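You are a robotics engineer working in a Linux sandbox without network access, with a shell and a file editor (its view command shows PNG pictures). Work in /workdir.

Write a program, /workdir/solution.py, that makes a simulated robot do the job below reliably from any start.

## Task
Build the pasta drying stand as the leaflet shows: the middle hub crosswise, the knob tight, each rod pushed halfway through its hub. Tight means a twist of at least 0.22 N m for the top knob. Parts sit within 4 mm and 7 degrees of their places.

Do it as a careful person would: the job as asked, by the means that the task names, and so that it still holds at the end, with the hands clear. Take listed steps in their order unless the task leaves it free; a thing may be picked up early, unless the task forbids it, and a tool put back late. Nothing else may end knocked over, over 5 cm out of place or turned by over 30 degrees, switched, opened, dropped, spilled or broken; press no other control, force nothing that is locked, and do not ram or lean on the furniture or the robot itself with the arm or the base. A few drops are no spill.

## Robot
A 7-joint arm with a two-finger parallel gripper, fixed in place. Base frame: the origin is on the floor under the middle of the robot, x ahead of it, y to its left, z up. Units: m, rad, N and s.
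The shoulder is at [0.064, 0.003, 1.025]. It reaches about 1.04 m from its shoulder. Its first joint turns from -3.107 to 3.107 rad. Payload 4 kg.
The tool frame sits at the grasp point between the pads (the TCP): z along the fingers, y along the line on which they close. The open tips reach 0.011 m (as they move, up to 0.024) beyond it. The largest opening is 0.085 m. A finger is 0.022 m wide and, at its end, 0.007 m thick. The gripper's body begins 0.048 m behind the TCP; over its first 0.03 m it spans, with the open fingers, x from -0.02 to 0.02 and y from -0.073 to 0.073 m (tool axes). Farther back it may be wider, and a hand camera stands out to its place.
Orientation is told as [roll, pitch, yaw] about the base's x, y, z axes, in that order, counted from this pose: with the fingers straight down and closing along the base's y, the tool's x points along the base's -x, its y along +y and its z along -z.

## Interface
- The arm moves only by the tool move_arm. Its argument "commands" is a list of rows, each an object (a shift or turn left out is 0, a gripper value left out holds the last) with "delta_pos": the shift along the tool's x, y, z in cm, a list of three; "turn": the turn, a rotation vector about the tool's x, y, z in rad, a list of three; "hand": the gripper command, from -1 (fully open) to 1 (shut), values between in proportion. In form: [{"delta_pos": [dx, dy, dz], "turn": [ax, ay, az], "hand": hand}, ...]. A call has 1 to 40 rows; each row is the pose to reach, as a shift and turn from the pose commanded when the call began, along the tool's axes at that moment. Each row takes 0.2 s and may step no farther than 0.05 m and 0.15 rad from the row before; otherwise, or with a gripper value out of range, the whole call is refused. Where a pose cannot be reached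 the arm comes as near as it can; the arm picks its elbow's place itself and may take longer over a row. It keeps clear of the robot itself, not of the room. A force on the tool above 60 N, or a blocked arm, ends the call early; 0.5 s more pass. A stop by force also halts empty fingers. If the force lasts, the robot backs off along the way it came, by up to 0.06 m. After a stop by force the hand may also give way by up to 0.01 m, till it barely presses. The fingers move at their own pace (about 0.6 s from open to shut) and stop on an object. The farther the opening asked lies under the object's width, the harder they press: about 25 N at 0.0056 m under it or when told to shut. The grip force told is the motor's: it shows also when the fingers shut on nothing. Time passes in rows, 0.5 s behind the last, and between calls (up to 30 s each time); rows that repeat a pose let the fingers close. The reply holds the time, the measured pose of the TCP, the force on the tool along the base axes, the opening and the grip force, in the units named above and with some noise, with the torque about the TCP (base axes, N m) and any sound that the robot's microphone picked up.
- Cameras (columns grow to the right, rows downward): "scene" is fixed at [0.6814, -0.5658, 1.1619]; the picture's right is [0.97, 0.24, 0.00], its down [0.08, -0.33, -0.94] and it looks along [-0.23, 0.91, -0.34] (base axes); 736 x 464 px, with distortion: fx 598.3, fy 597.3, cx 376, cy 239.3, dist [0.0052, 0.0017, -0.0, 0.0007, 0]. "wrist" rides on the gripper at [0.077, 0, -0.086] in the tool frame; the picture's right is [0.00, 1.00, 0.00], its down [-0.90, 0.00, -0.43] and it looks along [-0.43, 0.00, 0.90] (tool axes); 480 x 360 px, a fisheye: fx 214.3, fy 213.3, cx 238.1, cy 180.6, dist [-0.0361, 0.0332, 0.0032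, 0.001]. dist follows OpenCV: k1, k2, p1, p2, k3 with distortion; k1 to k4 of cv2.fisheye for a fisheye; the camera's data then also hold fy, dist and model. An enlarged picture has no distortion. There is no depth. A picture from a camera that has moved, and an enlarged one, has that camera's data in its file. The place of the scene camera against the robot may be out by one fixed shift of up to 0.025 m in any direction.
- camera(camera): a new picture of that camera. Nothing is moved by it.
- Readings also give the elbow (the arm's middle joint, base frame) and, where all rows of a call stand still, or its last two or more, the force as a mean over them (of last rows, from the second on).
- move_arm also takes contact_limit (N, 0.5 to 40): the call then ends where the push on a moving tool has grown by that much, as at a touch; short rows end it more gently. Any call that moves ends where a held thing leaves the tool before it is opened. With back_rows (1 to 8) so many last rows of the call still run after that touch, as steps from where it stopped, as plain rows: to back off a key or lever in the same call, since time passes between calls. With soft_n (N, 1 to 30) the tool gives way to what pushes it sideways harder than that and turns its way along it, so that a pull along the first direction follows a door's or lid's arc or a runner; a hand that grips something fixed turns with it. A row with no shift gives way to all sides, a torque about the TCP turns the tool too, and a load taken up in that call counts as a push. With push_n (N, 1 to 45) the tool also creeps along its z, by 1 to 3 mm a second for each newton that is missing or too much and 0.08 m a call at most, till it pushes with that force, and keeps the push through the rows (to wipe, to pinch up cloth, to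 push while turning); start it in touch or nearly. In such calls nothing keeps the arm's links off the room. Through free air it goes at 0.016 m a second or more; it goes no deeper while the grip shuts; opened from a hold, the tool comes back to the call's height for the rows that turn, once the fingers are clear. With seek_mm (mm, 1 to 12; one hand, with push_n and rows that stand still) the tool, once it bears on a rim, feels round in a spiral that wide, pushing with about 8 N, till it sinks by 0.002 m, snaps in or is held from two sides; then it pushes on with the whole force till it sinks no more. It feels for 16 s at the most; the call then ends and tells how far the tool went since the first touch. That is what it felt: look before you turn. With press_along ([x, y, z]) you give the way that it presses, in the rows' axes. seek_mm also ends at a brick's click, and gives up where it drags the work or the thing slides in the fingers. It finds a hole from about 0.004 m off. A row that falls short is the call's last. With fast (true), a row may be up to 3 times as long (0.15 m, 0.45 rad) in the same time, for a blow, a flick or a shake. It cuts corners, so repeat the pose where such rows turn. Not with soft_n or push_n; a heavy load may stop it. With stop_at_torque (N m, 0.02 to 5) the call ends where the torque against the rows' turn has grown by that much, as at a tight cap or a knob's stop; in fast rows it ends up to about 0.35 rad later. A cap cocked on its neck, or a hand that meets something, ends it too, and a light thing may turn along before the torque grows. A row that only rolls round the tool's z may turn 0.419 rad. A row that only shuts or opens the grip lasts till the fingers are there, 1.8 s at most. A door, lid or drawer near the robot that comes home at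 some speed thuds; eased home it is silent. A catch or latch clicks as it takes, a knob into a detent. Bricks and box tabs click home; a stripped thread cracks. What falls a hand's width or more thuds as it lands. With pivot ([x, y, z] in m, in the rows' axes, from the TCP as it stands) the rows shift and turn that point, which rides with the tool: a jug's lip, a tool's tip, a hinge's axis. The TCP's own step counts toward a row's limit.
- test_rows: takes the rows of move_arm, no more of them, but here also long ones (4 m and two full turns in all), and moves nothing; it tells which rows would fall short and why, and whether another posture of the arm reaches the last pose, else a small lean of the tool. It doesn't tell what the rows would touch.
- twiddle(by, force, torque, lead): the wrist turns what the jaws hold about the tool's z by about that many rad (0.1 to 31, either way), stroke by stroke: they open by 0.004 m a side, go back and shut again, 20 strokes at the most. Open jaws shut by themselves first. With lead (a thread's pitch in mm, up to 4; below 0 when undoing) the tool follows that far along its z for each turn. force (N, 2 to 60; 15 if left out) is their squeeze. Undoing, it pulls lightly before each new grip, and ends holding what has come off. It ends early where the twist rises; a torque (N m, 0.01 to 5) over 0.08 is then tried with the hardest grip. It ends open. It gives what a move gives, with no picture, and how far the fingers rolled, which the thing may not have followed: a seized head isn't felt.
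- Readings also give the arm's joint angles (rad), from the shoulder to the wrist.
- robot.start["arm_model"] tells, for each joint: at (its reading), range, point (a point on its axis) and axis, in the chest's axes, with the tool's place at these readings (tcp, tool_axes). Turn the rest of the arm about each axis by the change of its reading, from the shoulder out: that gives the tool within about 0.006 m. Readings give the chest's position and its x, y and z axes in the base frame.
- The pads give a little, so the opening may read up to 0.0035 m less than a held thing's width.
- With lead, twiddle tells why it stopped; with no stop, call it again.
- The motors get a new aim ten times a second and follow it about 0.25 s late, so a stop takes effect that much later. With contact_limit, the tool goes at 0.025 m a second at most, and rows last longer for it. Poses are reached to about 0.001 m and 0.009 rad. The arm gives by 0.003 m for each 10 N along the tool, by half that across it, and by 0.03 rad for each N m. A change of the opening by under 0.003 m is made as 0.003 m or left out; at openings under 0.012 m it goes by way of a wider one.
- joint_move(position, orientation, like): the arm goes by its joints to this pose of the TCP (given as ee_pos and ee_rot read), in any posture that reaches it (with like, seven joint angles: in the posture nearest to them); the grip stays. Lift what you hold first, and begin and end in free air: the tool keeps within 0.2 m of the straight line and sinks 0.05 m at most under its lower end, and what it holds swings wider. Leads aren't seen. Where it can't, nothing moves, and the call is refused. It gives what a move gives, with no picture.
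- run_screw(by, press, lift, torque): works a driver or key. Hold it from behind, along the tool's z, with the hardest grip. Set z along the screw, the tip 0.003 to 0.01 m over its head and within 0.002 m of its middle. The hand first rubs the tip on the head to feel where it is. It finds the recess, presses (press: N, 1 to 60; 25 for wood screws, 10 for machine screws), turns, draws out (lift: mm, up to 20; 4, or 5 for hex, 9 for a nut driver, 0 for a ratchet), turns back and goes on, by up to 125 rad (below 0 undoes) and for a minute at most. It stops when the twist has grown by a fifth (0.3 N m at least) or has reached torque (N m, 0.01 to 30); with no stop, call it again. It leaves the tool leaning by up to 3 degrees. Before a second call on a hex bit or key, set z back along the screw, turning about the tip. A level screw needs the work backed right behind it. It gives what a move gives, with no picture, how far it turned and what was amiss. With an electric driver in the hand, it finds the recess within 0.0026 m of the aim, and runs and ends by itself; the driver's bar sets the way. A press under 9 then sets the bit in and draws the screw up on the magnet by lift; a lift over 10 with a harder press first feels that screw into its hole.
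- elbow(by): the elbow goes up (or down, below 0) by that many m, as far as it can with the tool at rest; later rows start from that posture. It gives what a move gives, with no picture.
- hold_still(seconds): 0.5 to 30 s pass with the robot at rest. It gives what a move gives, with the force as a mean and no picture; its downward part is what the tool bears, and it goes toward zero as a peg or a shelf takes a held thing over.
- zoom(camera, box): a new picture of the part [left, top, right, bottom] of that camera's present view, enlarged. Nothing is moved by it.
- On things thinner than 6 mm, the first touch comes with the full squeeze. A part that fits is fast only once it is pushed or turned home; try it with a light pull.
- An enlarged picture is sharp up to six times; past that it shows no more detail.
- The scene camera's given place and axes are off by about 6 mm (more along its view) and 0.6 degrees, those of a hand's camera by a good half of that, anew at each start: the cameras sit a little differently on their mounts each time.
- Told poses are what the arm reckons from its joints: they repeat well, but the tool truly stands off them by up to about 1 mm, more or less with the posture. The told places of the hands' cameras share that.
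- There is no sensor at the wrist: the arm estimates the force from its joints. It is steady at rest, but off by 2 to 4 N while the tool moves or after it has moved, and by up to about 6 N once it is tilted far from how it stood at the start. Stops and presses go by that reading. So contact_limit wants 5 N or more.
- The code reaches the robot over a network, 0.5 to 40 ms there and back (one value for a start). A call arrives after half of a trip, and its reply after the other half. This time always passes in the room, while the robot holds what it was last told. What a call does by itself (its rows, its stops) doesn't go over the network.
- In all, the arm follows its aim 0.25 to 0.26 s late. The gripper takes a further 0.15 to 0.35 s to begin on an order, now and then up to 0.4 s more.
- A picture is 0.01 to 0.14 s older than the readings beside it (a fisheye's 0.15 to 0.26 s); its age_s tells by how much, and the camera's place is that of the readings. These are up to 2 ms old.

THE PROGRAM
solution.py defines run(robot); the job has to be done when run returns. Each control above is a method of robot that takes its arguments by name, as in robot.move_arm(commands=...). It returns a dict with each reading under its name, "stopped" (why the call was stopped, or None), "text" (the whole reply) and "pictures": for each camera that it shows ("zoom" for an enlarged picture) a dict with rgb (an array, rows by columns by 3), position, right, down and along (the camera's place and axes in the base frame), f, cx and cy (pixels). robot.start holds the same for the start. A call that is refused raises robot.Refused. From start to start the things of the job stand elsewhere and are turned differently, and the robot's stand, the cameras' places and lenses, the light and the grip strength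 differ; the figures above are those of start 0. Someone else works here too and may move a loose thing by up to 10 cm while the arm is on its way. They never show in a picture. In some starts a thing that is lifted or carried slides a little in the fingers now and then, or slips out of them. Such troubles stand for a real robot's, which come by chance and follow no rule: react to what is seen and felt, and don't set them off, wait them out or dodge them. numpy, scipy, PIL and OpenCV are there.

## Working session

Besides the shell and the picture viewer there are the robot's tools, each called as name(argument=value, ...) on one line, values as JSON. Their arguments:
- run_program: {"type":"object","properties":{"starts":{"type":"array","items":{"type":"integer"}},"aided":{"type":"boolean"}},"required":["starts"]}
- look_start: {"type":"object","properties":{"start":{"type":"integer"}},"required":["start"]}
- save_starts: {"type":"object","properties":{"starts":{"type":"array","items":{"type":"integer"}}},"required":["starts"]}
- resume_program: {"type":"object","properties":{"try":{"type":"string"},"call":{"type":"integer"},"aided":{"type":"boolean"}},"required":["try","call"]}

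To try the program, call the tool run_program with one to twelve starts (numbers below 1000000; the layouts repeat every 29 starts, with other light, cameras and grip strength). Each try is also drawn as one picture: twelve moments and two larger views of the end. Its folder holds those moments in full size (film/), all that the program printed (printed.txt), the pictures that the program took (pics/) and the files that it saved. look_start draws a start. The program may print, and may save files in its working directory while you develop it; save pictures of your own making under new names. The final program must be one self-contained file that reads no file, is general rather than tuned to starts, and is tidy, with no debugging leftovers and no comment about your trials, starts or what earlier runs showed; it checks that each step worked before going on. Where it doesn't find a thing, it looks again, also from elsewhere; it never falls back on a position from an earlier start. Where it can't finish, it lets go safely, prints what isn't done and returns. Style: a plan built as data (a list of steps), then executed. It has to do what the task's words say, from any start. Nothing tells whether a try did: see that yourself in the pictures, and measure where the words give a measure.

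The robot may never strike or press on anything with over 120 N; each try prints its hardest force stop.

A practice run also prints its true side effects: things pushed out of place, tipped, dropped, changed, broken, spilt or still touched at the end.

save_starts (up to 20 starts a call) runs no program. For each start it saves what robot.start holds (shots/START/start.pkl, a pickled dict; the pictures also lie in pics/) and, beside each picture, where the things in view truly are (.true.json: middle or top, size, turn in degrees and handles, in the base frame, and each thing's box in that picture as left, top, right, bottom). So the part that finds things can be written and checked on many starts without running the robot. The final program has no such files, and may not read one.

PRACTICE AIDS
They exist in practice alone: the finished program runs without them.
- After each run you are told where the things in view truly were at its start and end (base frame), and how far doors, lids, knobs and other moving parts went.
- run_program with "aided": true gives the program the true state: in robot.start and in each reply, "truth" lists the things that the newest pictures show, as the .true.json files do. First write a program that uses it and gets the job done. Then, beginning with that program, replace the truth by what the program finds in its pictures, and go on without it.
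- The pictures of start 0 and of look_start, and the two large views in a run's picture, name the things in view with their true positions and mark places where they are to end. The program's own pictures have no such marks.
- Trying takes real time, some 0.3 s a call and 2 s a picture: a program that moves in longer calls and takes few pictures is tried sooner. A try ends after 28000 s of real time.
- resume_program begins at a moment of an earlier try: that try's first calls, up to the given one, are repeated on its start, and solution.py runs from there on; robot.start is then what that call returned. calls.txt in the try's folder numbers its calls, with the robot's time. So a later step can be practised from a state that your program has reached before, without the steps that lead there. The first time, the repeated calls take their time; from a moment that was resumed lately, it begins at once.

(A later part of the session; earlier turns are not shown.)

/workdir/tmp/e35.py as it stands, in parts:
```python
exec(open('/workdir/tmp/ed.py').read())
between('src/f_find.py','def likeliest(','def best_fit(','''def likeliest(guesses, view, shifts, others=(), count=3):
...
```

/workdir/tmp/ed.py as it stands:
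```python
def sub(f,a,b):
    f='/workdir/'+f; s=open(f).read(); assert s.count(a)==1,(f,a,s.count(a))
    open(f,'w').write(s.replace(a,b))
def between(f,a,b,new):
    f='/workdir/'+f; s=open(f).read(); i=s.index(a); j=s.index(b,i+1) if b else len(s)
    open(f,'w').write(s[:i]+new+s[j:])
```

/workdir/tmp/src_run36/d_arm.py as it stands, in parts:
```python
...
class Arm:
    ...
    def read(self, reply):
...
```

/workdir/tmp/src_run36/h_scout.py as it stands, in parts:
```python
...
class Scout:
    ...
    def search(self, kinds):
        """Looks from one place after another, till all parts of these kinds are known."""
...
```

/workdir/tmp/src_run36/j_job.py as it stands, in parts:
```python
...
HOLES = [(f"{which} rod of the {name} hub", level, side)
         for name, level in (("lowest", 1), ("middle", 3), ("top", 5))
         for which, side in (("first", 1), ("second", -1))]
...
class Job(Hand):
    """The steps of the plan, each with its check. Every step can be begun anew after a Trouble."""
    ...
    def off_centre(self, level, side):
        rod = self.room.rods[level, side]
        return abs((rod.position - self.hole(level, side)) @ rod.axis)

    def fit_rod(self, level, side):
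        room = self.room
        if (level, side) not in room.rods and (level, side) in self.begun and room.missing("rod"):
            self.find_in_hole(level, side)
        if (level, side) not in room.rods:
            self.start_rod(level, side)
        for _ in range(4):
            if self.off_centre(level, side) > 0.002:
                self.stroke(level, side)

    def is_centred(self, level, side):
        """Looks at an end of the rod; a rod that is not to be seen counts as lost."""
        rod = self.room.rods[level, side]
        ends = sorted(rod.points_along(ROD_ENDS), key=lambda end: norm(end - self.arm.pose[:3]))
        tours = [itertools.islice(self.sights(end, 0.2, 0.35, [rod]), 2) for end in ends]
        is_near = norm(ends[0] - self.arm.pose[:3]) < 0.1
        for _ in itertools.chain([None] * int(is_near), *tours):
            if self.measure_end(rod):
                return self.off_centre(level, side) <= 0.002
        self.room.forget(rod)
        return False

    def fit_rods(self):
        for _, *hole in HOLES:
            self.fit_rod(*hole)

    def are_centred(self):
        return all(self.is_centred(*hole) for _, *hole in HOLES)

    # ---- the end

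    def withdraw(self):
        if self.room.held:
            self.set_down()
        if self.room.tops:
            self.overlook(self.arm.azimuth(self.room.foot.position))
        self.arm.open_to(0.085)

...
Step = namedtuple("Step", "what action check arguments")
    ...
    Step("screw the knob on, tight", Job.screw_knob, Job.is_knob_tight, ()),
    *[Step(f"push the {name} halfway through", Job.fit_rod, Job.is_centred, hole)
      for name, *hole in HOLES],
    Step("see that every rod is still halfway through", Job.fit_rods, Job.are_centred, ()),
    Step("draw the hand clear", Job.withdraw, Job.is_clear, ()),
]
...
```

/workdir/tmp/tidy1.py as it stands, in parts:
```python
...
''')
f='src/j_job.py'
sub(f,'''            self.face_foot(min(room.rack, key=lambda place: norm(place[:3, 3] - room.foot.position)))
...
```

run_program(starts=[1015,1016,1017,1018,1020,1021,1022,1023,1024,1025,1026,1027], aided=false)

```text
start 1015: the program ran to its end; ended at 1159 s after 728 calls; force stops 0; side effects: none; picture: runs/037_start1015/film.png
truly, at the start (base frame, m): marble foot middle [0.475, 0.255, 0.89], turned -44.0 degrees; collar middle [0.467, 0.409, 0.77], turned -34.0 degrees; hub middle [0.187, 0.421, 0.766], turned -40.0 degrees; collar middle [0.274, 0.403, 0.77], turned -62.0 degrees; hub middle [0.251, 0.484, 0.766], turned -46.0 degrees; collar middle [0.308, 0.24, 0.77], turned -104.0 degrees; hub middle [0.298, 0.613, 0.766], turned 72.0 degrees; drying rod middle [0.589, 0.168, 0.771], turned -45.0 degrees; drying rod middle [0.615, 0.141, 0.771], turned -45.0 degrees; drying rod middle [0.641, 0.115, 0.771], turned -45.0 degrees; drying rod middle [0.668, 0.089, 0.771], turned -45.0 degrees; drying rod middle [0.694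, 0.063, 0.771], turned -45.0 degrees; drying rod middle [0.72, 0.037, 0.771], turned -45.0 degrees; top knob middle [0.431, 0.127, 0.769], turned -98.0 degrees; pasta board middle [0.463, 0.293, 0.756], turned -45.0 degrees
truly, at the end (base frame, m): marble foot middle [0.475, 0.255, 0.89], turned -44.0 degrees; collar middle [0.475, 0.255, 0.84], turned -46.0 degrees; hub middle [0.476, 0.254, 0.872], turned -43.0 degrees; collar middle [0.475, 0.255, 0.904], turned -46.0 degrees; hub middle [0.476, 0.254, 0.936], turned -134.0 degrees; collar middle [0.475, 0.254, 0.968], turned -135.0 degrees; hub middle [0.475, 0.254, 1.0], turned -44.0 degrees; drying rod middle [0.461, 0.268, 0.871], turned -43.0 degrees; drying rod middle [0.49, 0.24, 0.871], turned -44.0 degrees; drying rod middle [0.49, 0.269, 0.935], turned -134.0 degrees; drying rod middle [0.462, 0.24, 0.935], turned 46.0 degrees; drying rod middle [0.461, 0.269, 0.999], turned -44.0 degrees; drying rod middle [0.49, 0.24, 0.999], turned -44.0 degrees; top knob middle [0.475, 0.255, 1.031], turned -101.0 degrees; pasta board middle [0.463, 0.293, 0.756], turned -45.0 degrees
push the first rod of the top hub halfway through: the rod has slid too far in the fingers
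The stand is built.

start 1016: the program ran to its end; ended at 1087 s after 674 calls; force stops 0; side effects: none; picture: runs/037_start1016/film.png
truly, at the start (base frame, m): marble foot middle [0.402, 0.373, 0.89], turned -126.0 degrees; collar middle [0.302, 0.695, 0.758], turned -142.0 degrees; hub middle [0.081, 0.527, 0.766], turned -40.0 degrees; collar middle [0.241, 0.578, 0.77], turned 75.0 degrees; hub middle [0.145, 0.59, 0.766], turned -46.0 degrees; collar middle [0.167, 0.42, 0.77], turned -54.0 degrees; hub middle [0.202, 0.694, 0.766], turned 132.0 degrees; drying rod middle [0.483, 0.274, 0.771], turned -45.0 degrees; drying rod middle [0.509, 0.247, 0.771], turned -45.0 degrees; drying rod middle [0.535, 0.221, 0.771], turned -45.0 degrees; drying rod middle [0.561, 0.195, 0.771], turned -45.0 degrees; drying rod middle [0.588, 0.169, 0.771], turned -45.0 degrees; drying rod middle [0.614, 0.143, 0.771], turned -45.0 degrees; top knob middle [0.211, 0.343, 0.769], turned 32.0 degrees; pasta board middle [0.357, 0.4, 0.756], turned -45.0 degrees; pasta stand leaflet middle [0.54, 0.582, 0.873], turned -45.0 degrees
truly, at the end (base frame, m): marble foot middle [0.402, 0.373, 0.89], turned -126.0 degrees; collar middle [0.402, 0.373, 0.968], turned -126.0 degrees; hub middle [0.402, 0.372, 0.872], turned -36.0 degrees; collar middle [0.403, 0.373, 0.904], turned 54.0 degrees; hub middle [0.402, 0.373, 0.936], turned -126.0 degrees; collar middle [0.403, 0.372, 0.84], turned -36.0 degrees; hub middle [0.402, 0.373, 1.0], turned 144.0 degrees; drying rod middle [0.386, 0.383, 0.871], turned -35.0 degrees; drying rod middle [0.419, 0.36, 0.871], turned -36.0 degrees; drying rod middle [0.415, 0.389, 0.935], turned 54.0 degrees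; drying rod middle [0.391, 0.356, 0.935], turned 54.0 degrees; drying rod middle [0.386, 0.384, 0.999], turned -36.0 degrees; drying rod middle [0.418, 0.36, 0.999], turned -36.0 degrees; top knob middle [0.402, 0.373, 1.031], turned -8.0 degrees; pasta board middle [0.357, 0.399, 0.756], turned -45.0 degrees
The stand is built.

start 1017: the program ran to its end; ended at 1136 s after 719 calls; force stops 0; side effects: none; picture: runs/037_start1017/film.png
truly, at the start (base frame, m): marble foot middle [0.466, 0.326, 0.89], turned -134.0 degrees; collar middle [0.275, 0.561, 0.77], turned 28.0 degrees; hub middle [0.137, 0.466, 0.766], turned -40.0 degrees; collar middle [0.175, 0.378, 0.77], turned 43.0 degrees; hub middle [0.201, 0.529, 0.766], turned -46.0 degrees; collar middle [0.334, 0.551, 0.77], turned -25.0 degrees; hub middle [0.219, 0.621, 0.766], turned 9.0 degrees; drying rod middle [0.537, 0.21, 0.771], turned -45.0 degrees; drying rod middle [0.563, 0.184, 0.771], turned -45.0 degrees; drying rod middle [0.589, 0.157, 0.771], turned -45.0 degrees; drying rod middle [0.615, 0.131, 0.771], turned -45.0 degrees; drying rod middle [0.641, 0.104, 0.771], turned -45.0 degrees; drying rod middle [0.667, 0.078, 0.771], turned -45.0 degrees; top knob middle [0.279, 0.271, 0.769], turned 106.0 degrees; pasta board middle [0.412, 0.337, 0.756], turned -45.0 degrees
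truly, at the end (base frame, m): marble foot middle [0.466, 0.325, 0.89], turned -134.0 degrees; collar middle [0.466, 0.325, 0.968], turned 46.0 degrees; hub middle [0.467, 0.325, 0.936], turned -134.0 degrees; collar middle [0.466, 0.326, 0.84], turned 45.0 degrees; hub middle [0.466, 0.326, 0.872], turned -45.0 degrees; collar middle [0.466, 0.326, 0.904], turned -45.0 degrees; hub middle [0.467, 0.325, 1.0], turned -45.0 degrees; drying rod middle [0.452, 0.339, 0.871], turned -44.0 degrees; drying rod middle [0.48, 0.311, 0.871], turned -45.0 degrees; drying rod middle [0.482, 0.339, 0.935], turned -135.0 degrees; drying rod middle [0.453, 0.31, 0.935], turned 45.0 degrees; drying rod middle [0.48, 0.311, 0.999], turned -45.0 degrees; drying rod middle [0.452, 0.339, 0.999], turned -44.0 degrees; top knob middle [0.466, 0.325, 1.031], turned 83.0 degrees; pasta board middle [0.412, 0.337, 0.756], turned -45.0 degrees
The stand is built.

start 1018: the program ran to its end; ended at 1115 s after 699 calls; force stops 0; side effects: none; picture: runs/037_start1018/film.png
truly, at the start (base frame, m): marble foot middle [0.489, 0.304, 0.89], turned -139.0 degrees; collar middle [0.17, 0.378, 0.77], turned 26.0 degrees; hub middle [0.152, 0.456, 0.766], turned -40.0 degrees; collar middle [0.335, 0.471, 0.77], turned -135.0 degrees; hub middle [0.216, 0.52, 0.766], turned -46.0 degrees; collar middle [0.302, 0.655, 0.77], turned -52.0 degrees; hub middle [0.238, 0.576, 0.766], turned 133.0 degrees; drying rod middle [0.554, 0.203, 0.771], turned -45.0 degrees; drying rod middle [0.58, 0.177, 0.771], turned -45.0 degrees; drying rod middle [0.606, 0.151, 0.771], turned -45.0 degrees; drying rod middle [0.632, 0.124, 0.771], turned -45.0 degrees; drying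 rod middle [0.658, 0.098, 0.771], turned -45.0 degrees; drying rod middle [0.684, 0.072, 0.771], turned -45.0 degrees; top knob middle [0.396, 0.181, 0.769], turned -30.0 degrees; pasta board middle [0.428, 0.329, 0.756], turned -45.0 degrees; pasta stand leaflet middle [0.611, 0.512, 0.873], turned -45.0 degrees
truly, at the end (base frame, m): marble foot middle [0.489, 0.304, 0.89], turned -139.0 degrees; collar middle [0.489, 0.303, 0.84], turned 42.0 degrees; hub middle [0.489, 0.304, 0.872], turned -49.0 degrees; collar middle [0.49, 0.304, 0.904], turned -136.0 degrees; hub middle [0.489, 0.305, 0.936], turned -138.0 degrees; collar middle [0.489, 0.304, 0.968], turned -49.0 degrees; hub middle [0.49, 0.304, 1.0], turned 131.0 degrees; drying rod middle [0.476, 0.319, 0.871], turned -49.0 degrees; drying rod middle [0.502, 0.289, 0.871], turned -49.0 degrees; drying rod middle [0.504, 0.319, 0.935], turned -138.0 degrees; drying rod middle [0.475, 0.291, 0.935], turned 42.0 degrees; drying rod middle [0.477, 0.318, 0.999], turned -49.0 degrees; drying rod middle [0.502, 0.287, 0.999], turned -50.0 degrees; top knob middle [0.489, 0.304, 1.031], turned -69.0 degrees; pasta board middle [0.428, 0.329, 0.756], turned -45.0 degrees
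The stand is built.

start 1020: the program ran to its end; ended at 1093 s after 692 calls; force stops 0; side effects: none; picture: runs/037_start1020/film.png
truly, at the start (base frame, m): marble foot middle [0.364, 0.424, 0.89], turned 178.0 degrees; collar middle [0.034, 0.559, 0.77], turned 164.0 degrees; hub middle [0.097, 0.5, 0.766], turned -40.0 degrees; collar middle [0.325, 0.235, 0.77], turned -171.0 degrees; hub middle [0.161, 0.564, 0.766], turned -46.0 degrees; collar middle [0.237, 0.52, 0.77], turned -130.0 degrees; hub middle [0.219, 0.702, 0.766], turned 167.0 degrees; drying rod middle [0.499, 0.248, 0.771], turned -45.0 degrees; drying rod middle [0.525, 0.222, 0.771], turned -45.0 degrees; drying rod middle [0.552, 0.195, 0.771], turned -45.0 degrees; drying rod middle [0.578, 0.169, 0.771], turned -45.0 degrees; drying rod middle [0.604, 0.143, 0.771], turned -45.0 degrees; drying rod middle [0.63, 0.117, 0.771], turned -45.0 degrees; top knob middle [0.215, 0.343, 0.769], turned 93.0 degrees; pasta board middle [0.373, 0.373, 0.756], turned -45.0 degrees; pasta stand leaflet middle [0.611, 0.512, 0.873], turned -45.0 degrees
truly, at the end (base frame, m): marble foot middle [0.364, 0.424, 0.89], turned 178.0 degrees; collar middle [0.364, 0.423, 0.968], turned 87.0 degrees; hub middle [0.364, 0.424, 0.936], turned -91.0 degrees; collar middle [0.364, 0.423, 0.84], turned 178.0 degrees; hub middle [0.364, 0.423, 0.872], turned 179.0 degrees; collar middle [0.364, 0.424, 0.904], turned -91.0 degrees; hub middle [0.364, 0.423, 1.0], turned 177.0 degrees; drying rod middle [0.385, 0.421, 0.871], turned -2.0 degrees; drying rod middle [0.344, 0.423, 0.871], turned -1.0 degrees; drying rod middle [0.364, 0.443, 0.935], turned -91.0 degrees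; drying rod middle [0.364, 0.404, 0.935], turned -91.0 degrees; drying rod middle [0.345, 0.424, 0.999], turned -2.0 degrees; drying rod middle [0.384, 0.422, 0.999], turned -3.0 degrees; top knob middle [0.364, 0.424, 1.031], turned 58.0 degrees; pasta board middle [0.373, 0.373, 0.756], turned -45.0 degrees
The stand is built.

start 1021: the program ran to its end; ended at 1134 s after 730 calls; force stops 0; side effects: none; picture: runs/037_start1021/film.png
truly, at the start (base frame, m): marble foot middle [0.482, 0.235, 0.89], turned 137.0 degrees; collar middle [0.323, 0.281, 0.77], turned -62.0 degrees; hub middle [0.152, 0.385, 0.766], turned -40.0 degrees; collar middle [0.345, 0.175, 0.77], turned -88.0 degrees; hub middle [0.216, 0.449, 0.766], turned -46.0 degrees; collar middle [0.337, 0.566, 0.77], turned 166.0 degrees; hub middle [0.166, 0.537, 0.766], turned -91.0 degrees; drying rod middle [0.554, 0.132, 0.771], turned -45.0 degrees; drying rod middle [0.58, 0.106, 0.771], turned -45.0 degrees; drying rod middle [0.606, 0.08, 0.771], turned -45.0 degrees; drying rod middle [0.632, 0.054, 0.771], turned -45.0 degrees; drying rod middle [0.658, 0.028, 0.771], turned -45.0 degrees; drying rod middle [0.684, 0.001, 0.771], turned -45.0 degrees; top knob middle [0.382, 0.089, 0.769], turned 146.0 degrees; pasta board middle [0.428, 0.258, 0.756], turned -45.0 degrees; pasta stand leaflet middle [0.611, 0.441, 0.873], turned -45.0 degrees
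truly, at the end (base frame, m): marble foot middle [0.482, 0.235, 0.89], turned 137.0 degrees; collar middle [0.482, 0.235, 0.84], turned -43.0 degrees; hub middle [0.481, 0.236, 0.936], turned -133.0 degrees; collar middle [0.482, 0.235, 0.904], turned -133.0 degrees; hub middle [0.482, 0.235, 0.872], turned -43.0 degrees; collar middle [0.481, 0.236, 0.968], turned 137.0 degrees; hub middle [0.481, 0.236, 1.0], turned 136.0 degrees; drying rod middle [0.467, 0.247, 0.871], turned -44.0 degrees; drying rod middle [0.497, 0.221, 0.871], turned -44.0 degrees; drying rod middle [0.494, 0.25, 0.935], turned -133.0 degrees; drying rod middle [0.468, 0.221, 0.935], turned 47.0 degrees; drying rod middle [0.496, 0.221, 0.999], turned -43.0 degrees; drying rod middle [0.466, 0.248, 0.999], turned -43.0 degrees; top knob middle [0.482, 0.235, 1.031], turned 125.0 degrees; pasta board middle [0.428, 0.258, 0.756], turned -45.0 degrees
put the lowest hub on the post: the part slipped out of the fingers
put the middle hub on the post, crosswise: the part slipped out of the fingers
see that every rod is still halfway through: the rod cannot be gripped
see that every rod is still halfway through: the rod cannot be gripped
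see that every rod is still halfway through: the rod cannot be gripped
see that every rod is still halfway through: the rod cannot be gripped
see that every rod is still halfway through: the rod cannot be gripped
see that every rod is still halfway through: the rod cannot be gripped
see that every rod is still halfway through: the rod cannot be gripped
see that every rod is still halfway through: the rod cannot be gripped
see that every rod is still halfway through: the rod cannot be gripped
see that every rod is still halfway through: the rod cannot be gripped
see that every rod is still halfway through: the rod cannot be gripped
see that every rod is still halfway through: the rod cannot be gripped
Not done: see that every rod is still halfway through

start 1022: the program ran to its end; ended at 1135 s after 751 calls; force stops 0; side effects: none; picture: runs/037_start1022/film.png
truly, at the start (base frame, m): marble foot middle [0.476, 0.416, 0.89], turned -156.0 degrees; collar middle [0.305, 0.395, 0.77], turned 22.0 degrees; hub middle [0.152, 0.527, 0.766], turned -40.0 degrees; collar middle [0.116, 0.618, 0.77], turned 168.0 degrees; hub middle [0.216, 0.59, 0.766], turned -46.0 degrees; collar middle [0.223, 0.684, 0.77], turned -118.0 degrees; hub middle [0.32, 0.722, 0.766], turned -21.0 degrees; drying rod middle [0.554, 0.274, 0.771], turned -45.0 degrees; drying rod middle [0.58, 0.247, 0.771], turned -45.0 degrees; drying rod middle [0.606, 0.221, 0.771], turned -45.0 degrees; drying rod middle [0.632, 0.195, 0.771], turned -45.0 degrees; drying rod middle [0.658, 0.169, 0.771], turned -45.0 degrees; drying rod middle [0.684, 0.143, 0.771], turned -45.0 degrees; top knob middle [0.426, 0.205, 0.769], turned 37.0 degrees; pasta board middle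 [0.428, 0.4, 0.756], turned -45.0 degrees
truly, at the end (base frame, m): marble foot middle [0.476, 0.416, 0.89], turned -156.0 degrees; collar middle [0.476, 0.416, 0.84], turned 24.0 degrees; hub middle [0.476, 0.417, 0.936], turned -156.0 degrees; collar middle [0.476, 0.416, 0.968], turned 114.0 degrees; hub middle [0.476, 0.416, 0.872], turned -66.0 degrees; collar middle [0.476, 0.416, 0.904], turned -156.0 degrees; hub middle [0.477, 0.416, 1.0], turned -66.0 degrees; drying rod middle [0.468, 0.435, 0.871], turned -66.0 degrees; drying rod middle [0.484, 0.398, 0.871], turned -66.0 degrees; drying rod middle [0.494, 0.425, 0.935], turned 24.0 degrees; drying rod middle [0.457, 0.41, 0.935], turned 24.0 degrees; drying rod middle [0.468, 0.435, 0.999], turned -66.0 degrees; drying rod middle [0.484, 0.398, 0.999], turned -66.0 degrees; top knob middle [0.476, 0.416, 1.031], turned -4.0 degrees; pasta board middle [0.428, 0.4, 0.756], turned -45.0 degrees
The stand is built.

start 1023: the program ran to its end; ended at 1364 s after 890 calls; force stops 0; side effects: none; picture: runs/037_start1023/film.png
truly, at the start (base frame, m): marble foot middle [0.43, 0.257, 0.89], turned -28.0 degrees; collar middle [0.285, 0.534, 0.77], turned -32.0 degrees; hub middle [0.091, 0.408, 0.766], turned 54.0 degrees; collar middle [0.317, 0.339, 0.77], turned 139.0 degrees; hub middle [0.18, 0.484, 0.766], turned -46.0 degrees; collar middle [0.361, 0.593, 0.753], turned 28.0 degrees; hub middle [0.204, 0.566, 0.766], turned -88.0 degrees; drying rod middle [0.518, 0.168, 0.771], turned -45.0 degrees; drying rod middle [0.544, 0.141, 0.771], turned -45.0 degrees; drying rod middle [0.571, 0.115, 0.771], turned -45.0 degrees; drying rod middle [0.597,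 0.089, 0.771], turned -45.0 degrees; drying rod middle [0.623, 0.063, 0.771], turned -45.0 degrees; drying rod middle [0.649, 0.037, 0.771], turned -45.0 degrees; top knob middle [0.277, 0.199, 0.769], turned -78.0 degrees; pasta board middle [0.392, 0.293, 0.756], turned -45.0 degrees
truly, at the end (base frame, m): marble foot middle [0.43, 0.257, 0.89], turned -29.0 degrees; collar middle [0.43, 0.257, 0.84], turned -28.0 degrees; hub middle [0.43, 0.258, 1.0], turned -29.0 degrees; collar middle [0.43, 0.257, 0.904], turned 151.0 degrees; hub middle [0.43, 0.257, 0.872], turned -29.0 degrees; collar middle [0.43, 0.258, 0.968], turned -26.0 degrees; hub middle [0.43, 0.258, 0.936], turned -119.0 degrees; drying rod middle [0.413, 0.266, 0.871], turned -29.0 degrees; drying rod middle [0.448, 0.247, 0.871], turned -29.0 degrees; drying rod middle [0.44, 0.276, 0.935], turned -119.0 degrees; drying rod middle [0.42, 0.241, 0.935], turned -119.0 degrees; drying rod middle [0.446, 0.248, 0.999], turned -29.0 degrees; drying rod middle [0.411, 0.267, 0.999], turned -29.0 degrees; top knob middle [0.43, 0.257, 1.031], turned -113.0 degrees; pasta board middle [0.392, 0.293, 0.756], turned -45.0 degrees
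put the middle hub on the post, crosswise: the part slipped out of the fingers
The stand is built.

start 1024: the program ran to its end; ended at 1059 s after 659 calls; force stops 0; side effects: none; picture: runs/037_start1024/film.png
truly, at the start (base frame, m): marble foot middle [0.426, 0.361, 0.89], turned -145.0 degrees; collar middle [0.235, 0.604, 0.77], turned -31.0 degrees; hub middle [0.102, 0.503, 0.766], turned -40.0 degrees; collar middle [0.328, 0.595, 0.77], turned -114.0 degrees; hub middle [0.221, 0.513, 0.766], turned 62.0 degrees; collar middle [0.299, 0.666, 0.77], turned 45.0 degrees; hub middle [0.19, 0.706, 0.766], turned -54.0 degrees; drying rod middle [0.504, 0.251, 0.771], turned -45.0 degrees; drying rod middle [0.53, 0.224, 0.771], turned -45.0 degrees; drying rod middle [0.557, 0.198, 0.771], turned -45.0 degrees; drying rod middle [0.583, 0.172, 0.771], turned -45.0 degrees; drying rod middle [0.609, 0.146, 0.771], turned -45.0 degrees; drying rod middle [0.635, 0.12, 0.771], turned -45.0 degrees; top knob middle [0.15, 0.428, 0.769], turned 97.0 degrees; pasta board middle [0.378, 0.376, 0.756], turned -45.0 degrees
truly, at the end (base frame, m): marble foot middle [0.426, 0.361, 0.89], turned -145.0 degrees; collar middle [0.426, 0.36, 0.904], turned -55.0 degrees; hub middle [0.426, 0.361, 0.936], turned -146.0 degrees; collar middle [0.427, 0.361, 0.84], turned -145.0 degrees; hub middle [0.426, 0.36, 0.872], turned 124.0 degrees; collar middle [0.426, 0.36, 0.968], turned 34.0 degrees; hub middle [0.426, 0.361, 1.0], turned -56.0 degrees; drying rod middle [0.416, 0.378, 0.871], turned -55.0 degrees; drying rod middle [0.437, 0.343, 0.871], turned -56.0 degrees; drying rod middle [0.442, 0.372, 0.935], turned 34.0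 degrees; drying rod middle [0.409, 0.35, 0.935], turned 34.0 degrees; drying rod middle [0.415, 0.377, 0.999], turned -56.0 degrees; drying rod middle [0.438, 0.344, 0.999], turned -56.0 degrees; top knob middle [0.426, 0.361, 1.031], turned 72.0 degrees; pasta board middle [0.378, 0.376, 0.756], turned -45.0 degrees
The stand is built.

start 1025: the program ran to its end; ended at 1080 s after 685 calls; force stops 0; side effects: none; picture: runs/037_start1025/film.png
truly, at the start (base frame, m): marble foot middle [0.327, 0.515, 0.89], turned 46.0 degrees; collar middle [0.289, 0.392, 0.77], turned 155.0 degrees; hub middle [0.081, 0.527, 0.766], turned -40.0 degrees; collar middle [0.26, 0.616, 0.77], turned -159.0 degrees; hub middle [0.145, 0.59, 0.766], turned -46.0 degrees; collar middle [0.537, 0.388, 0.77], turned -100.0 degrees; hub middle [0.16, 0.701, 0.766], turned 22.0 degrees; drying rod middle [0.483, 0.274, 0.771], turned -45.0 degrees; drying rod middle [0.509, 0.247, 0.771], turned -45.0 degrees; drying rod middle [0.535, 0.221, 0.771], turned -45.0 degrees; drying rod middle [0.561, 0.195, 0.771], turned -45.0 degrees; drying rod middle [0.588, 0.169, 0.771], turned -45.0 degrees; drying rod middle [0.614, 0.143, 0.771], turned -45.0 degrees; top knob middle [0.184, 0.39, 0.769], turned 160.0 degrees; pasta board middle [0.357, 0.4, 0.756], turned -45.0 degrees
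truly, at the end (base frame, m): marble foot middle [0.327, 0.515, 0.89], turned 46.0 degrees; collar middle [0.327, 0.515, 0.84], turned 135.0 degrees; hub middle [0.326, 0.515, 0.936], turned -134.0 degrees; collar middle [0.327, 0.514, 0.968], turned -134.0 degrees; hub middle [0.327, 0.515, 0.872], turned -45.0 degrees; collar middle [0.327, 0.515, 0.904], turned -47.0 degrees; hub middle [0.327, 0.515, 1.0], turned 135.0 degrees; drying rod middle [0.313, 0.528, 0.871], turned -44.0 degrees; drying rod middle [0.342, 0.501, 0.871], turned -45.0 degrees; drying rod middle [0.339, 0.53, 0.935], turned 46.0 degrees; drying rod middle [0.312, 0.501, 0.935], turned 46.0 degrees; drying rod middle [0.313, 0.528, 0.999], turned -44.0 degrees; drying rod middle [0.342, 0.501, 0.999], turned -45.0 degrees; top knob middle [0.327, 0.515, 1.031], turned 113.0 degrees; pasta board middle [0.357, 0.399, 0.756], turned -45.0 degrees
The stand is built.

start 1026: the program ran to its end; ended at 1093 s after 690 calls; force stops 0; side effects: none; picture: runs/037_start1026/film.png
truly, at the start (base frame, m): marble foot middle [0.349, 0.434, 0.89], turned -135.0 degrees; collar middle [0.325, 0.765, 0.77], turned 83.0 degrees; hub middle [0.161, 0.585, 0.766], turned -40.0 degrees; collar middle [0.13, 0.66, 0.77], turned -18.0 degrees; hub middle [0.225, 0.648, 0.766], turned -46.0 degrees; collar middle [0.301, 0.547, 0.77], turned -84.0 degrees; hub middle [0.177, 0.73, 0.766], turned 52.0 degrees; drying rod middle [0.561, 0.329, 0.771], turned -45.0 degrees; drying rod middle [0.587, 0.302, 0.771], turned -45.0 degrees; drying rod middle [0.613, 0.276, 0.771], turned -45.0 degrees; drying rod middle [0.639, 0.25, 0.771], turned -45.0 degrees; drying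 rod middle [0.665, 0.223, 0.771], turned -45.0 degrees; drying rod middle [0.691, 0.197, 0.771], turned -45.0 degrees; top knob middle [0.41, 0.287, 0.769], turned -149.0 degrees
truly, at the end (base frame, m): marble foot middle [0.349, 0.434, 0.89], turned -135.0 degrees; collar middle [0.349, 0.433, 0.968], turned 45.0 degrees; hub middle [0.349, 0.433, 1.0], turned -45.0 degrees; collar middle [0.35, 0.434, 0.904], turned -45.0 degrees; hub middle [0.35, 0.434, 0.936], turned 44.0 degrees; collar middle [0.349, 0.433, 0.84], turned -135.0 degrees; hub middle [0.349, 0.433, 0.872], turned -45.0 degrees; drying rod middle [0.363, 0.418, 0.871], turned -45.0 degrees; drying rod middle [0.334, 0.447, 0.871], turned -45.0 degrees; drying rod middle [0.335, 0.42, 0.935], turned 44.0 degrees; drying rod middle [0.365, 0.447, 0.935], turned 44.0 degrees; drying rod middle [0.335, 0.448, 0.999], turned -45.0 degrees; drying rod middle [0.363, 0.419, 0.999], turned -45.0 degrees; top knob middle [0.349, 0.434, 1.031], turned 160.0 degrees
The stand is built.

start 1027: the program ran to its end; ended at 1093 s after 691 calls; force stops 0; side effects: none; picture: runs/037_start1027/film.png
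truly, at the start (base frame, m): marble foot middle [0.454, 0.451, 0.89], turned 138.0 degrees; collar middle [0.273, 0.434, 0.77], turned -132.0 degrees; hub middle [0.223, 0.527, 0.766], turned -40.0 degrees; collar middle [0.15, 0.569, 0.77], turned 180.0 degrees; hub middle [0.349, 0.622, 0.766], turned -20.0 degrees; collar middle [0.647, 0.366, 0.77], turned -155.0 degrees; hub middle [0.395, 0.686, 0.766], turned -28.0 degrees; drying rod middle [0.624, 0.274, 0.771], turned -45.0 degrees; drying rod middle [0.651, 0.247, 0.771], turned -45.0 degrees; drying rod middle [0.677, 0.221, 0.771], turned -45.0 degrees; drying rod middle [0.703, 0.195, 0.771], turned -45.0 degrees; drying rod middle [0.729, 0.169, 0.771], turned -45.0 degrees; drying rod middle [0.755, 0.143, 0.771], turned -45.0 degrees; top knob middle [0.374, 0.357, 0.769], turned -148.0 degrees; pasta board middle [0.499, 0.4, 0.756], turned -45.0 degrees
truly, at the end (base frame, m): marble foot middle [0.454, 0.451, 0.89], turned 138.0 degrees; collar middle [0.454, 0.451, 0.904], turned 137.0 degrees; hub middle [0.454, 0.451, 0.936], turned -134.0 degrees; collar middle [0.454, 0.452, 0.968], turned 138.0 degrees; hub middle [0.454, 0.452, 0.872], turned -43.0 degrees; collar middle [0.453, 0.451, 0.84], turned -132.0 degrees; hub middle [0.454, 0.451, 1.0], turned -42.0 degrees; drying rod middle [0.438, 0.465, 0.871], turned -43.0 degrees; drying rod middle [0.469, 0.438, 0.871], turned -44.0 degrees; drying rod middle [0.467, 0.466, 0.935], turned 46.0 degrees; drying rod middle [0.439, 0.436, 0.935], turned 47.0 degrees; drying rod middle [0.438, 0.464, 0.999], turned -41.0 degrees; drying rod middle [0.468, 0.437, 0.999], turned -42.0 degrees; top knob middle [0.454, 0.451, 1.031],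 turned 160.0 degrees
The stand is built.
```

```bash
cd /workdir && sed -n '/see that every rod/,$p' runs/036_start216/log.txt | cut -c1-190 | head -24; tail -32 runs/037_start1021/calls.txt | cut -c1-150
```

```text
1055.5 #660  carry_out ===== see that every rod is still halfway through (real 1506)
1055.5 #660   is_centred 
1055.5 #660    go [249 379 949] [53  0 25]
1059.7 #662    measure_end 
1060.7 #664     best/9 v163 rod 0.93 [400.8 566.8 873.4] moved [-0.5 -0.8 -0. ] [0. 0. 0.] err [-0.2 -1.2  2.4] tilt 90 ends [2.4 2.4]
1060.7 #664   is_centred 
1060.7 #664    go [254 383 949] [30  0 25]
1063.6 #665    measure_end 
1064.6 #667     best/9 v164 rod 0.96 [431.3 540.9 873.4] moved [-0.4 -0.7 -0. ] [0. 0. 0.] err [-0.7 -1.1  2.4] tilt 90 ends [2.4 2.4]
1064.6 #667   is_centred 
1064.6 #667    go [ 253  573 1013] [53  0 25]
1067.9 #669    measure_end 
1069.0 #671     best/9 v165 rod 0.97 [427.8 570.3 937.4] moved [-1.1 -1.3 -0. ] [0. 0. 0.] err [-1.2 -1.7  2.4] tilt 90 ends [2.4 2.4]
1069.0 #671   is_centred 
1069.0 #671    measure_end 
1069.0 #672     best/9 v166 rod 0.96 [404.9 538.3 937.4] moved [-0.8 -0.5  0. ] [0. 0. 0.] err [-1.1 -1.7  2.4] tilt 90 ends [2.4 2.4]
1069.0 #672   is_centred 
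1069.0 #672    go [ 239  513 1077] [-37   0  25]
1074.5 #674    measure_end 
1075.6 #676     best/9 v167 rod 0.94 [ 398.6  566.3 1001.4] moved [-0.7  0.8 -0. ] [0. 0. 0.] err [-1.4  0.3  2.4] tilt 90 ends [2.4 2.4]
1075.6 #676   is_centred 
1075.6 #676    go [ 245  507 1088] [-37   0  11]
1077.5 #677    measure_end 
1078.6 #679     best/9 v168 rod 0.96 [ 431.   541.6 1001.4] moved [-0.5  0.5 -0. ] [0. 0. 0.] err [-1.  -0.4  2.4] tilt 90 ends [2.4 2.4]
699 1084.8 s zoom
700 1086.6 s move_arm
701 1087.6 s hold_still
702 1087.6 s zoom
703 1089.4 s move_arm
704 1090.4 s hold_still
705 1090.4 s zoom
706 1091.8 s move_arm
707 1093.2 s move_arm
708 1094.6 s move_arm
709 1096.1 s move_arm
710 1097.1 s hold_still
711 1097.1 s zoom
712 1097.6 s zoom
713 1099.6 s move_arm
714 1102.5 s move_arm
715 1103.6 s move_arm
716 1104.5 s move_arm
717 1107.2 s move_arm
718 1110.1 s move_arm
719 1111.2 s hold_still
720 1111.2 s zoom
721 1114.4 s move_arm
722 1115.4 s hold_still
723 1115.4 s zoom
724 1116.8 s move_arm
725 1118.0 s move_arm
726 1119.1 s hold_still
727 1119.1 s zoom
728 1130.0 s move_arm
729 1131.9 s joint_move
730 1133.6 s move_arm
```

View /workdir/runs/037_start1021/film.png

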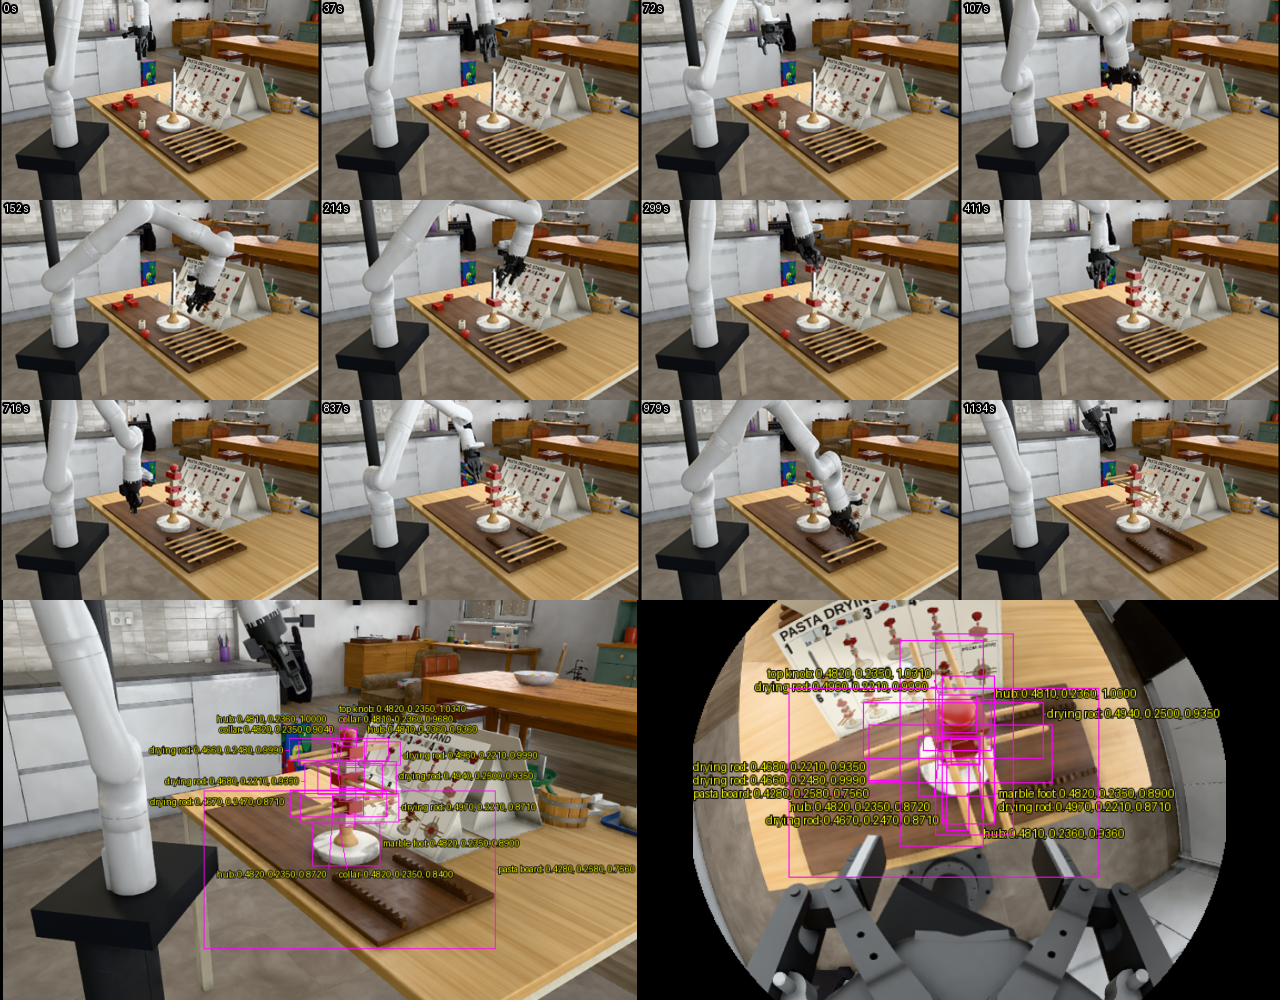

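```bash
cd /workdir && cat > tmp/s9.py <<'EOF'
import re,glob,numpy as np
A=[];E=[]
for f in sorted(glob.glob('/workdir/runs/03[3456]*/log.txt')):
    t=open(f).read()
    if 'see that every rod' not in t: continue
    t=t[t.index('see that every rod'):]
    row=[]
    for l in t.split('\n'):
        m=re.search(r'best/9 v\d+ rod (\S+) \[(.*?)\] moved \[(.*?)\]',l)
        if m:
            mv=np.array(m.group(3).split(),float); row.append(np.hypot(*mv[:2]))
    print(f.split('/')[-2],np.round(row,1), 'stroke' in t)
    A+=row
print(np.percentile(A,[50,90,99,100]))
EOF
python3 tmp/s9.py
```

```text
033_start59 [1.2 1.1 1.1 1.3 1.5 0.9 0.2 0.7 0.2 0.8 0.4 1.1 1.4] True
035_start204 [0.6 0.9 1.  0.9 0.2 0.6 0.8 0.6 0.3 0.8 1.3] True
035_start206 [0.3 0.9 0.6 0.5 0.1 0.6 0.6 0.2 0.2 0.2 0.1] True
035_start207 [0.9 0.1 0.9 0.5 0.8 0.4] False
035_start210 [0.6 0.6 0.9 1.3 0.3 0.6] False
035_start211 [0.8 0.9 0.3 0.9 0.2 1.1] False
035_start212 [0.4 0.5 0.5 0.2 0.4 0.5] False
035_start213 [0.3 0.5 0.7 0.7 0.8 0.6] False
035_start223 [0.5 0.8 0.5 0.3 0.4 0.9] False
035_start227 [0.9 0.8 0.5 0.1 0.5 0.4] False
035_start230 [0.7 0.5 0.2 0.3 0.8 0.4] False
035_start231 [0.1 0.3 0.8 0.6 0.2 0.8] False
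036_start207 [0.5 0.6 0.5 0.6 0.6 0.5] False
036_start216 [0.9 0.8 1.7 0.9 1.1 0.7] False
036_start236 [0.4 0.3 0.5 0.3 0.5 1.3] False
036_start245 [0.6 0.4 0.4 0.2 0.1 0.3] False
036_start265 [0.7 0.7 0.7 0.3 0.5 0.9] False
036_start274 [0.1 0.4 1.6 0.3 0.4 0.8] False
036_start294 [0.2 1.  0.6 1.1 0.6 0.9] False
036_start303 [0.9 1.  1.3 2.3 1.1 0.9] False
[0.58309519 1.10181444 1.65909071 2.33238076]
```

```bash
cd /workdir && python3 - <<'EOF'
exec(open('/workdir/tmp/ed.py').read())
f='src/j_job.py'
sub(f,'def fit_rod(self, level, side):','def fit_rod(self, level, side, slack):')
sub(f,'if self.off_centre(level, side) > 0.002:','if self.off_centre(level, side) > slack:')
sub(f,'def is_centred(self, level, side):','def is_centred(self, level, side, slack):')
sub(f,'return self.off_centre(level, side) <= 0.002','return self.off_centre(level, side) <= slack')
between(f,'    def fit_rods(self):','    # ---- the end','')
between(f,'    *[Step(f"push the {name} halfway through"','    Step("draw the hand clear"','''    *[Step(f"push the {name} halfway through", Job.fit_rod, Job.is_centred, (level, side, 0.002))
      for name, level, side in HOLES],
    *[Step(f"see that the {name} has stayed put", Job.fit_rod, Job.is_centred, (level, side, 0.003))
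      for name, level, side in HOLES],
''')
EOF
awk 'length>100' src/*.py; sed -n '/def fit_rod/,$p' src/j_job.py; ./build.sh && python3 dev/fake.py 6 20
```

```text
    def fit_rod(self, level, side, slack):
        room = self.room
        if (level, side) not in room.rods and (level, side) in self.begun and room.missing("rod"):
            self.find_in_hole(level, side)
        if (level, side) not in room.rods:
            self.start_rod(level, side)
        for _ in range(4):
            if self.off_centre(level, side) > slack:
                self.stroke(level, side)

    def is_centred(self, level, side, slack):
        """Looks at an end of the rod; a rod that is not to be seen counts as lost."""
        rod = self.room.rods[level, side]
        ends = sorted(rod.points_along(ROD_ENDS), key=lambda end: norm(end - self.arm.pose[:3]))
        tours = [itertools.islice(self.sights(end, 0.2, 0.35, [rod]), 2) for end in ends]
        is_near = norm(ends[0] - self.arm.pose[:3]) < 0.1
        for _ in itertools.chain([None] * int(is_near), *tours):
            if self.measure_end(rod):
                return self.off_centre(level, side) <= slack
        self.room.forget(rod)
        return False

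    # ---- the end

    def withdraw(self):
        if self.room.held:
            self.set_down()
        if self.room.tops:
            self.overlook(self.arm.azimuth(self.room.foot.position))
        self.arm.open_to(0.085)

    def is_clear(self):
        return self.room.clearance(self.arm.pose, self.arm.width, self.room.obstacles())[0] > 0.03

    def carry_out(self, step):
        """Does a step till its check passes; tells whether it did."""
        has_moved, self.arm.barred = False, []
        for attempt in range(TRIES):
            try:
                if attempt % 3 == 2 and self.room.held:
                    self.set_down()
                if has_moved:
                    self.find_stand_again()
                    has_moved = False
                step.action(self, *step.arguments)
                if step.check(self, *step.arguments):
                    return True
            except (Trouble, self.robot.Refused) as trouble:
                print(f"{step.what}: {trouble}")
                has_moved |= isinstance(trouble, StandMoved)
        return False


Step = namedtuple("Step", "what action check arguments")
PLAN = [
    Step("find the foot and the parts", Job.survey, Job.is_surveyed, ()),
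    Step("put the first collar on the post", Job.thread, Job.is_seated, (0,)),
    Step("put the lowest hub on the post", Job.thread, Job.is_seated, (1,)),
    Step("put the second collar on the post", Job.thread, Job.is_seated, (2,)),
    Step("put the middle hub on the post, crosswise", Job.thread, Job.is_seated, (3,)),
    Step("put the third collar on the post", Job.thread, Job.is_seated, (4,)),
    Step("put the top hub on the post", Job.thread, Job.is_seated, (5,)),
    Step("screw the knob on, tight", Job.screw_knob, Job.is_knob_tight, ()),
    *[Step(f"push the {name} halfway through", Job.fit_rod, Job.is_centred, (level, side, 0.002))
      for name, level, side in HOLES],
    *[Step(f"see that the {name} has stayed put", Job.fit_rod, Job.is_centred, (level, side, 0.003))
      for name, level, side in HOLES],
    Step("draw the hand clear", Job.withdraw, Job.is_clear, ()),
]


def run(robot):
    job = Job(robot)
    for number, step in enumerate(PLAN):
        if not job.carry_out(step):
            job.carry_out(PLAN[-1])
            print("Not done: " + "; ".join(left.what for left in PLAN[number:-1] or PLAN[-1:]))
            return
    print("The stand is built.")
1997 solution.py
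6 True 1700 23s q3 0.74 lim 0.10 short 0 el 7 0.4:1/60 -0.6:7/92 -0.5:9/106 0.4:0/26 0.4:0/77 0.5:10/72 0.5:3/26 -0.4:2/23 -0.1:0/95 0.4:1/80 -0.4:8/30 -0.4:0/33 -0.2:1/95 
20 True 1694 20s q3 0.77 lim 0.24 short 0 el 16 -0.5:4/63 0.4:3/63 0.4:2/63 0.6:10/61 -0.4:4/102 0.4:2/26 0.4:3/23 -0.0:0/88 0.4:3/26 -0.4:6/57 0.4:5/35 -0.4:1/33 -0.5:3/36 0.1:0/88 
```

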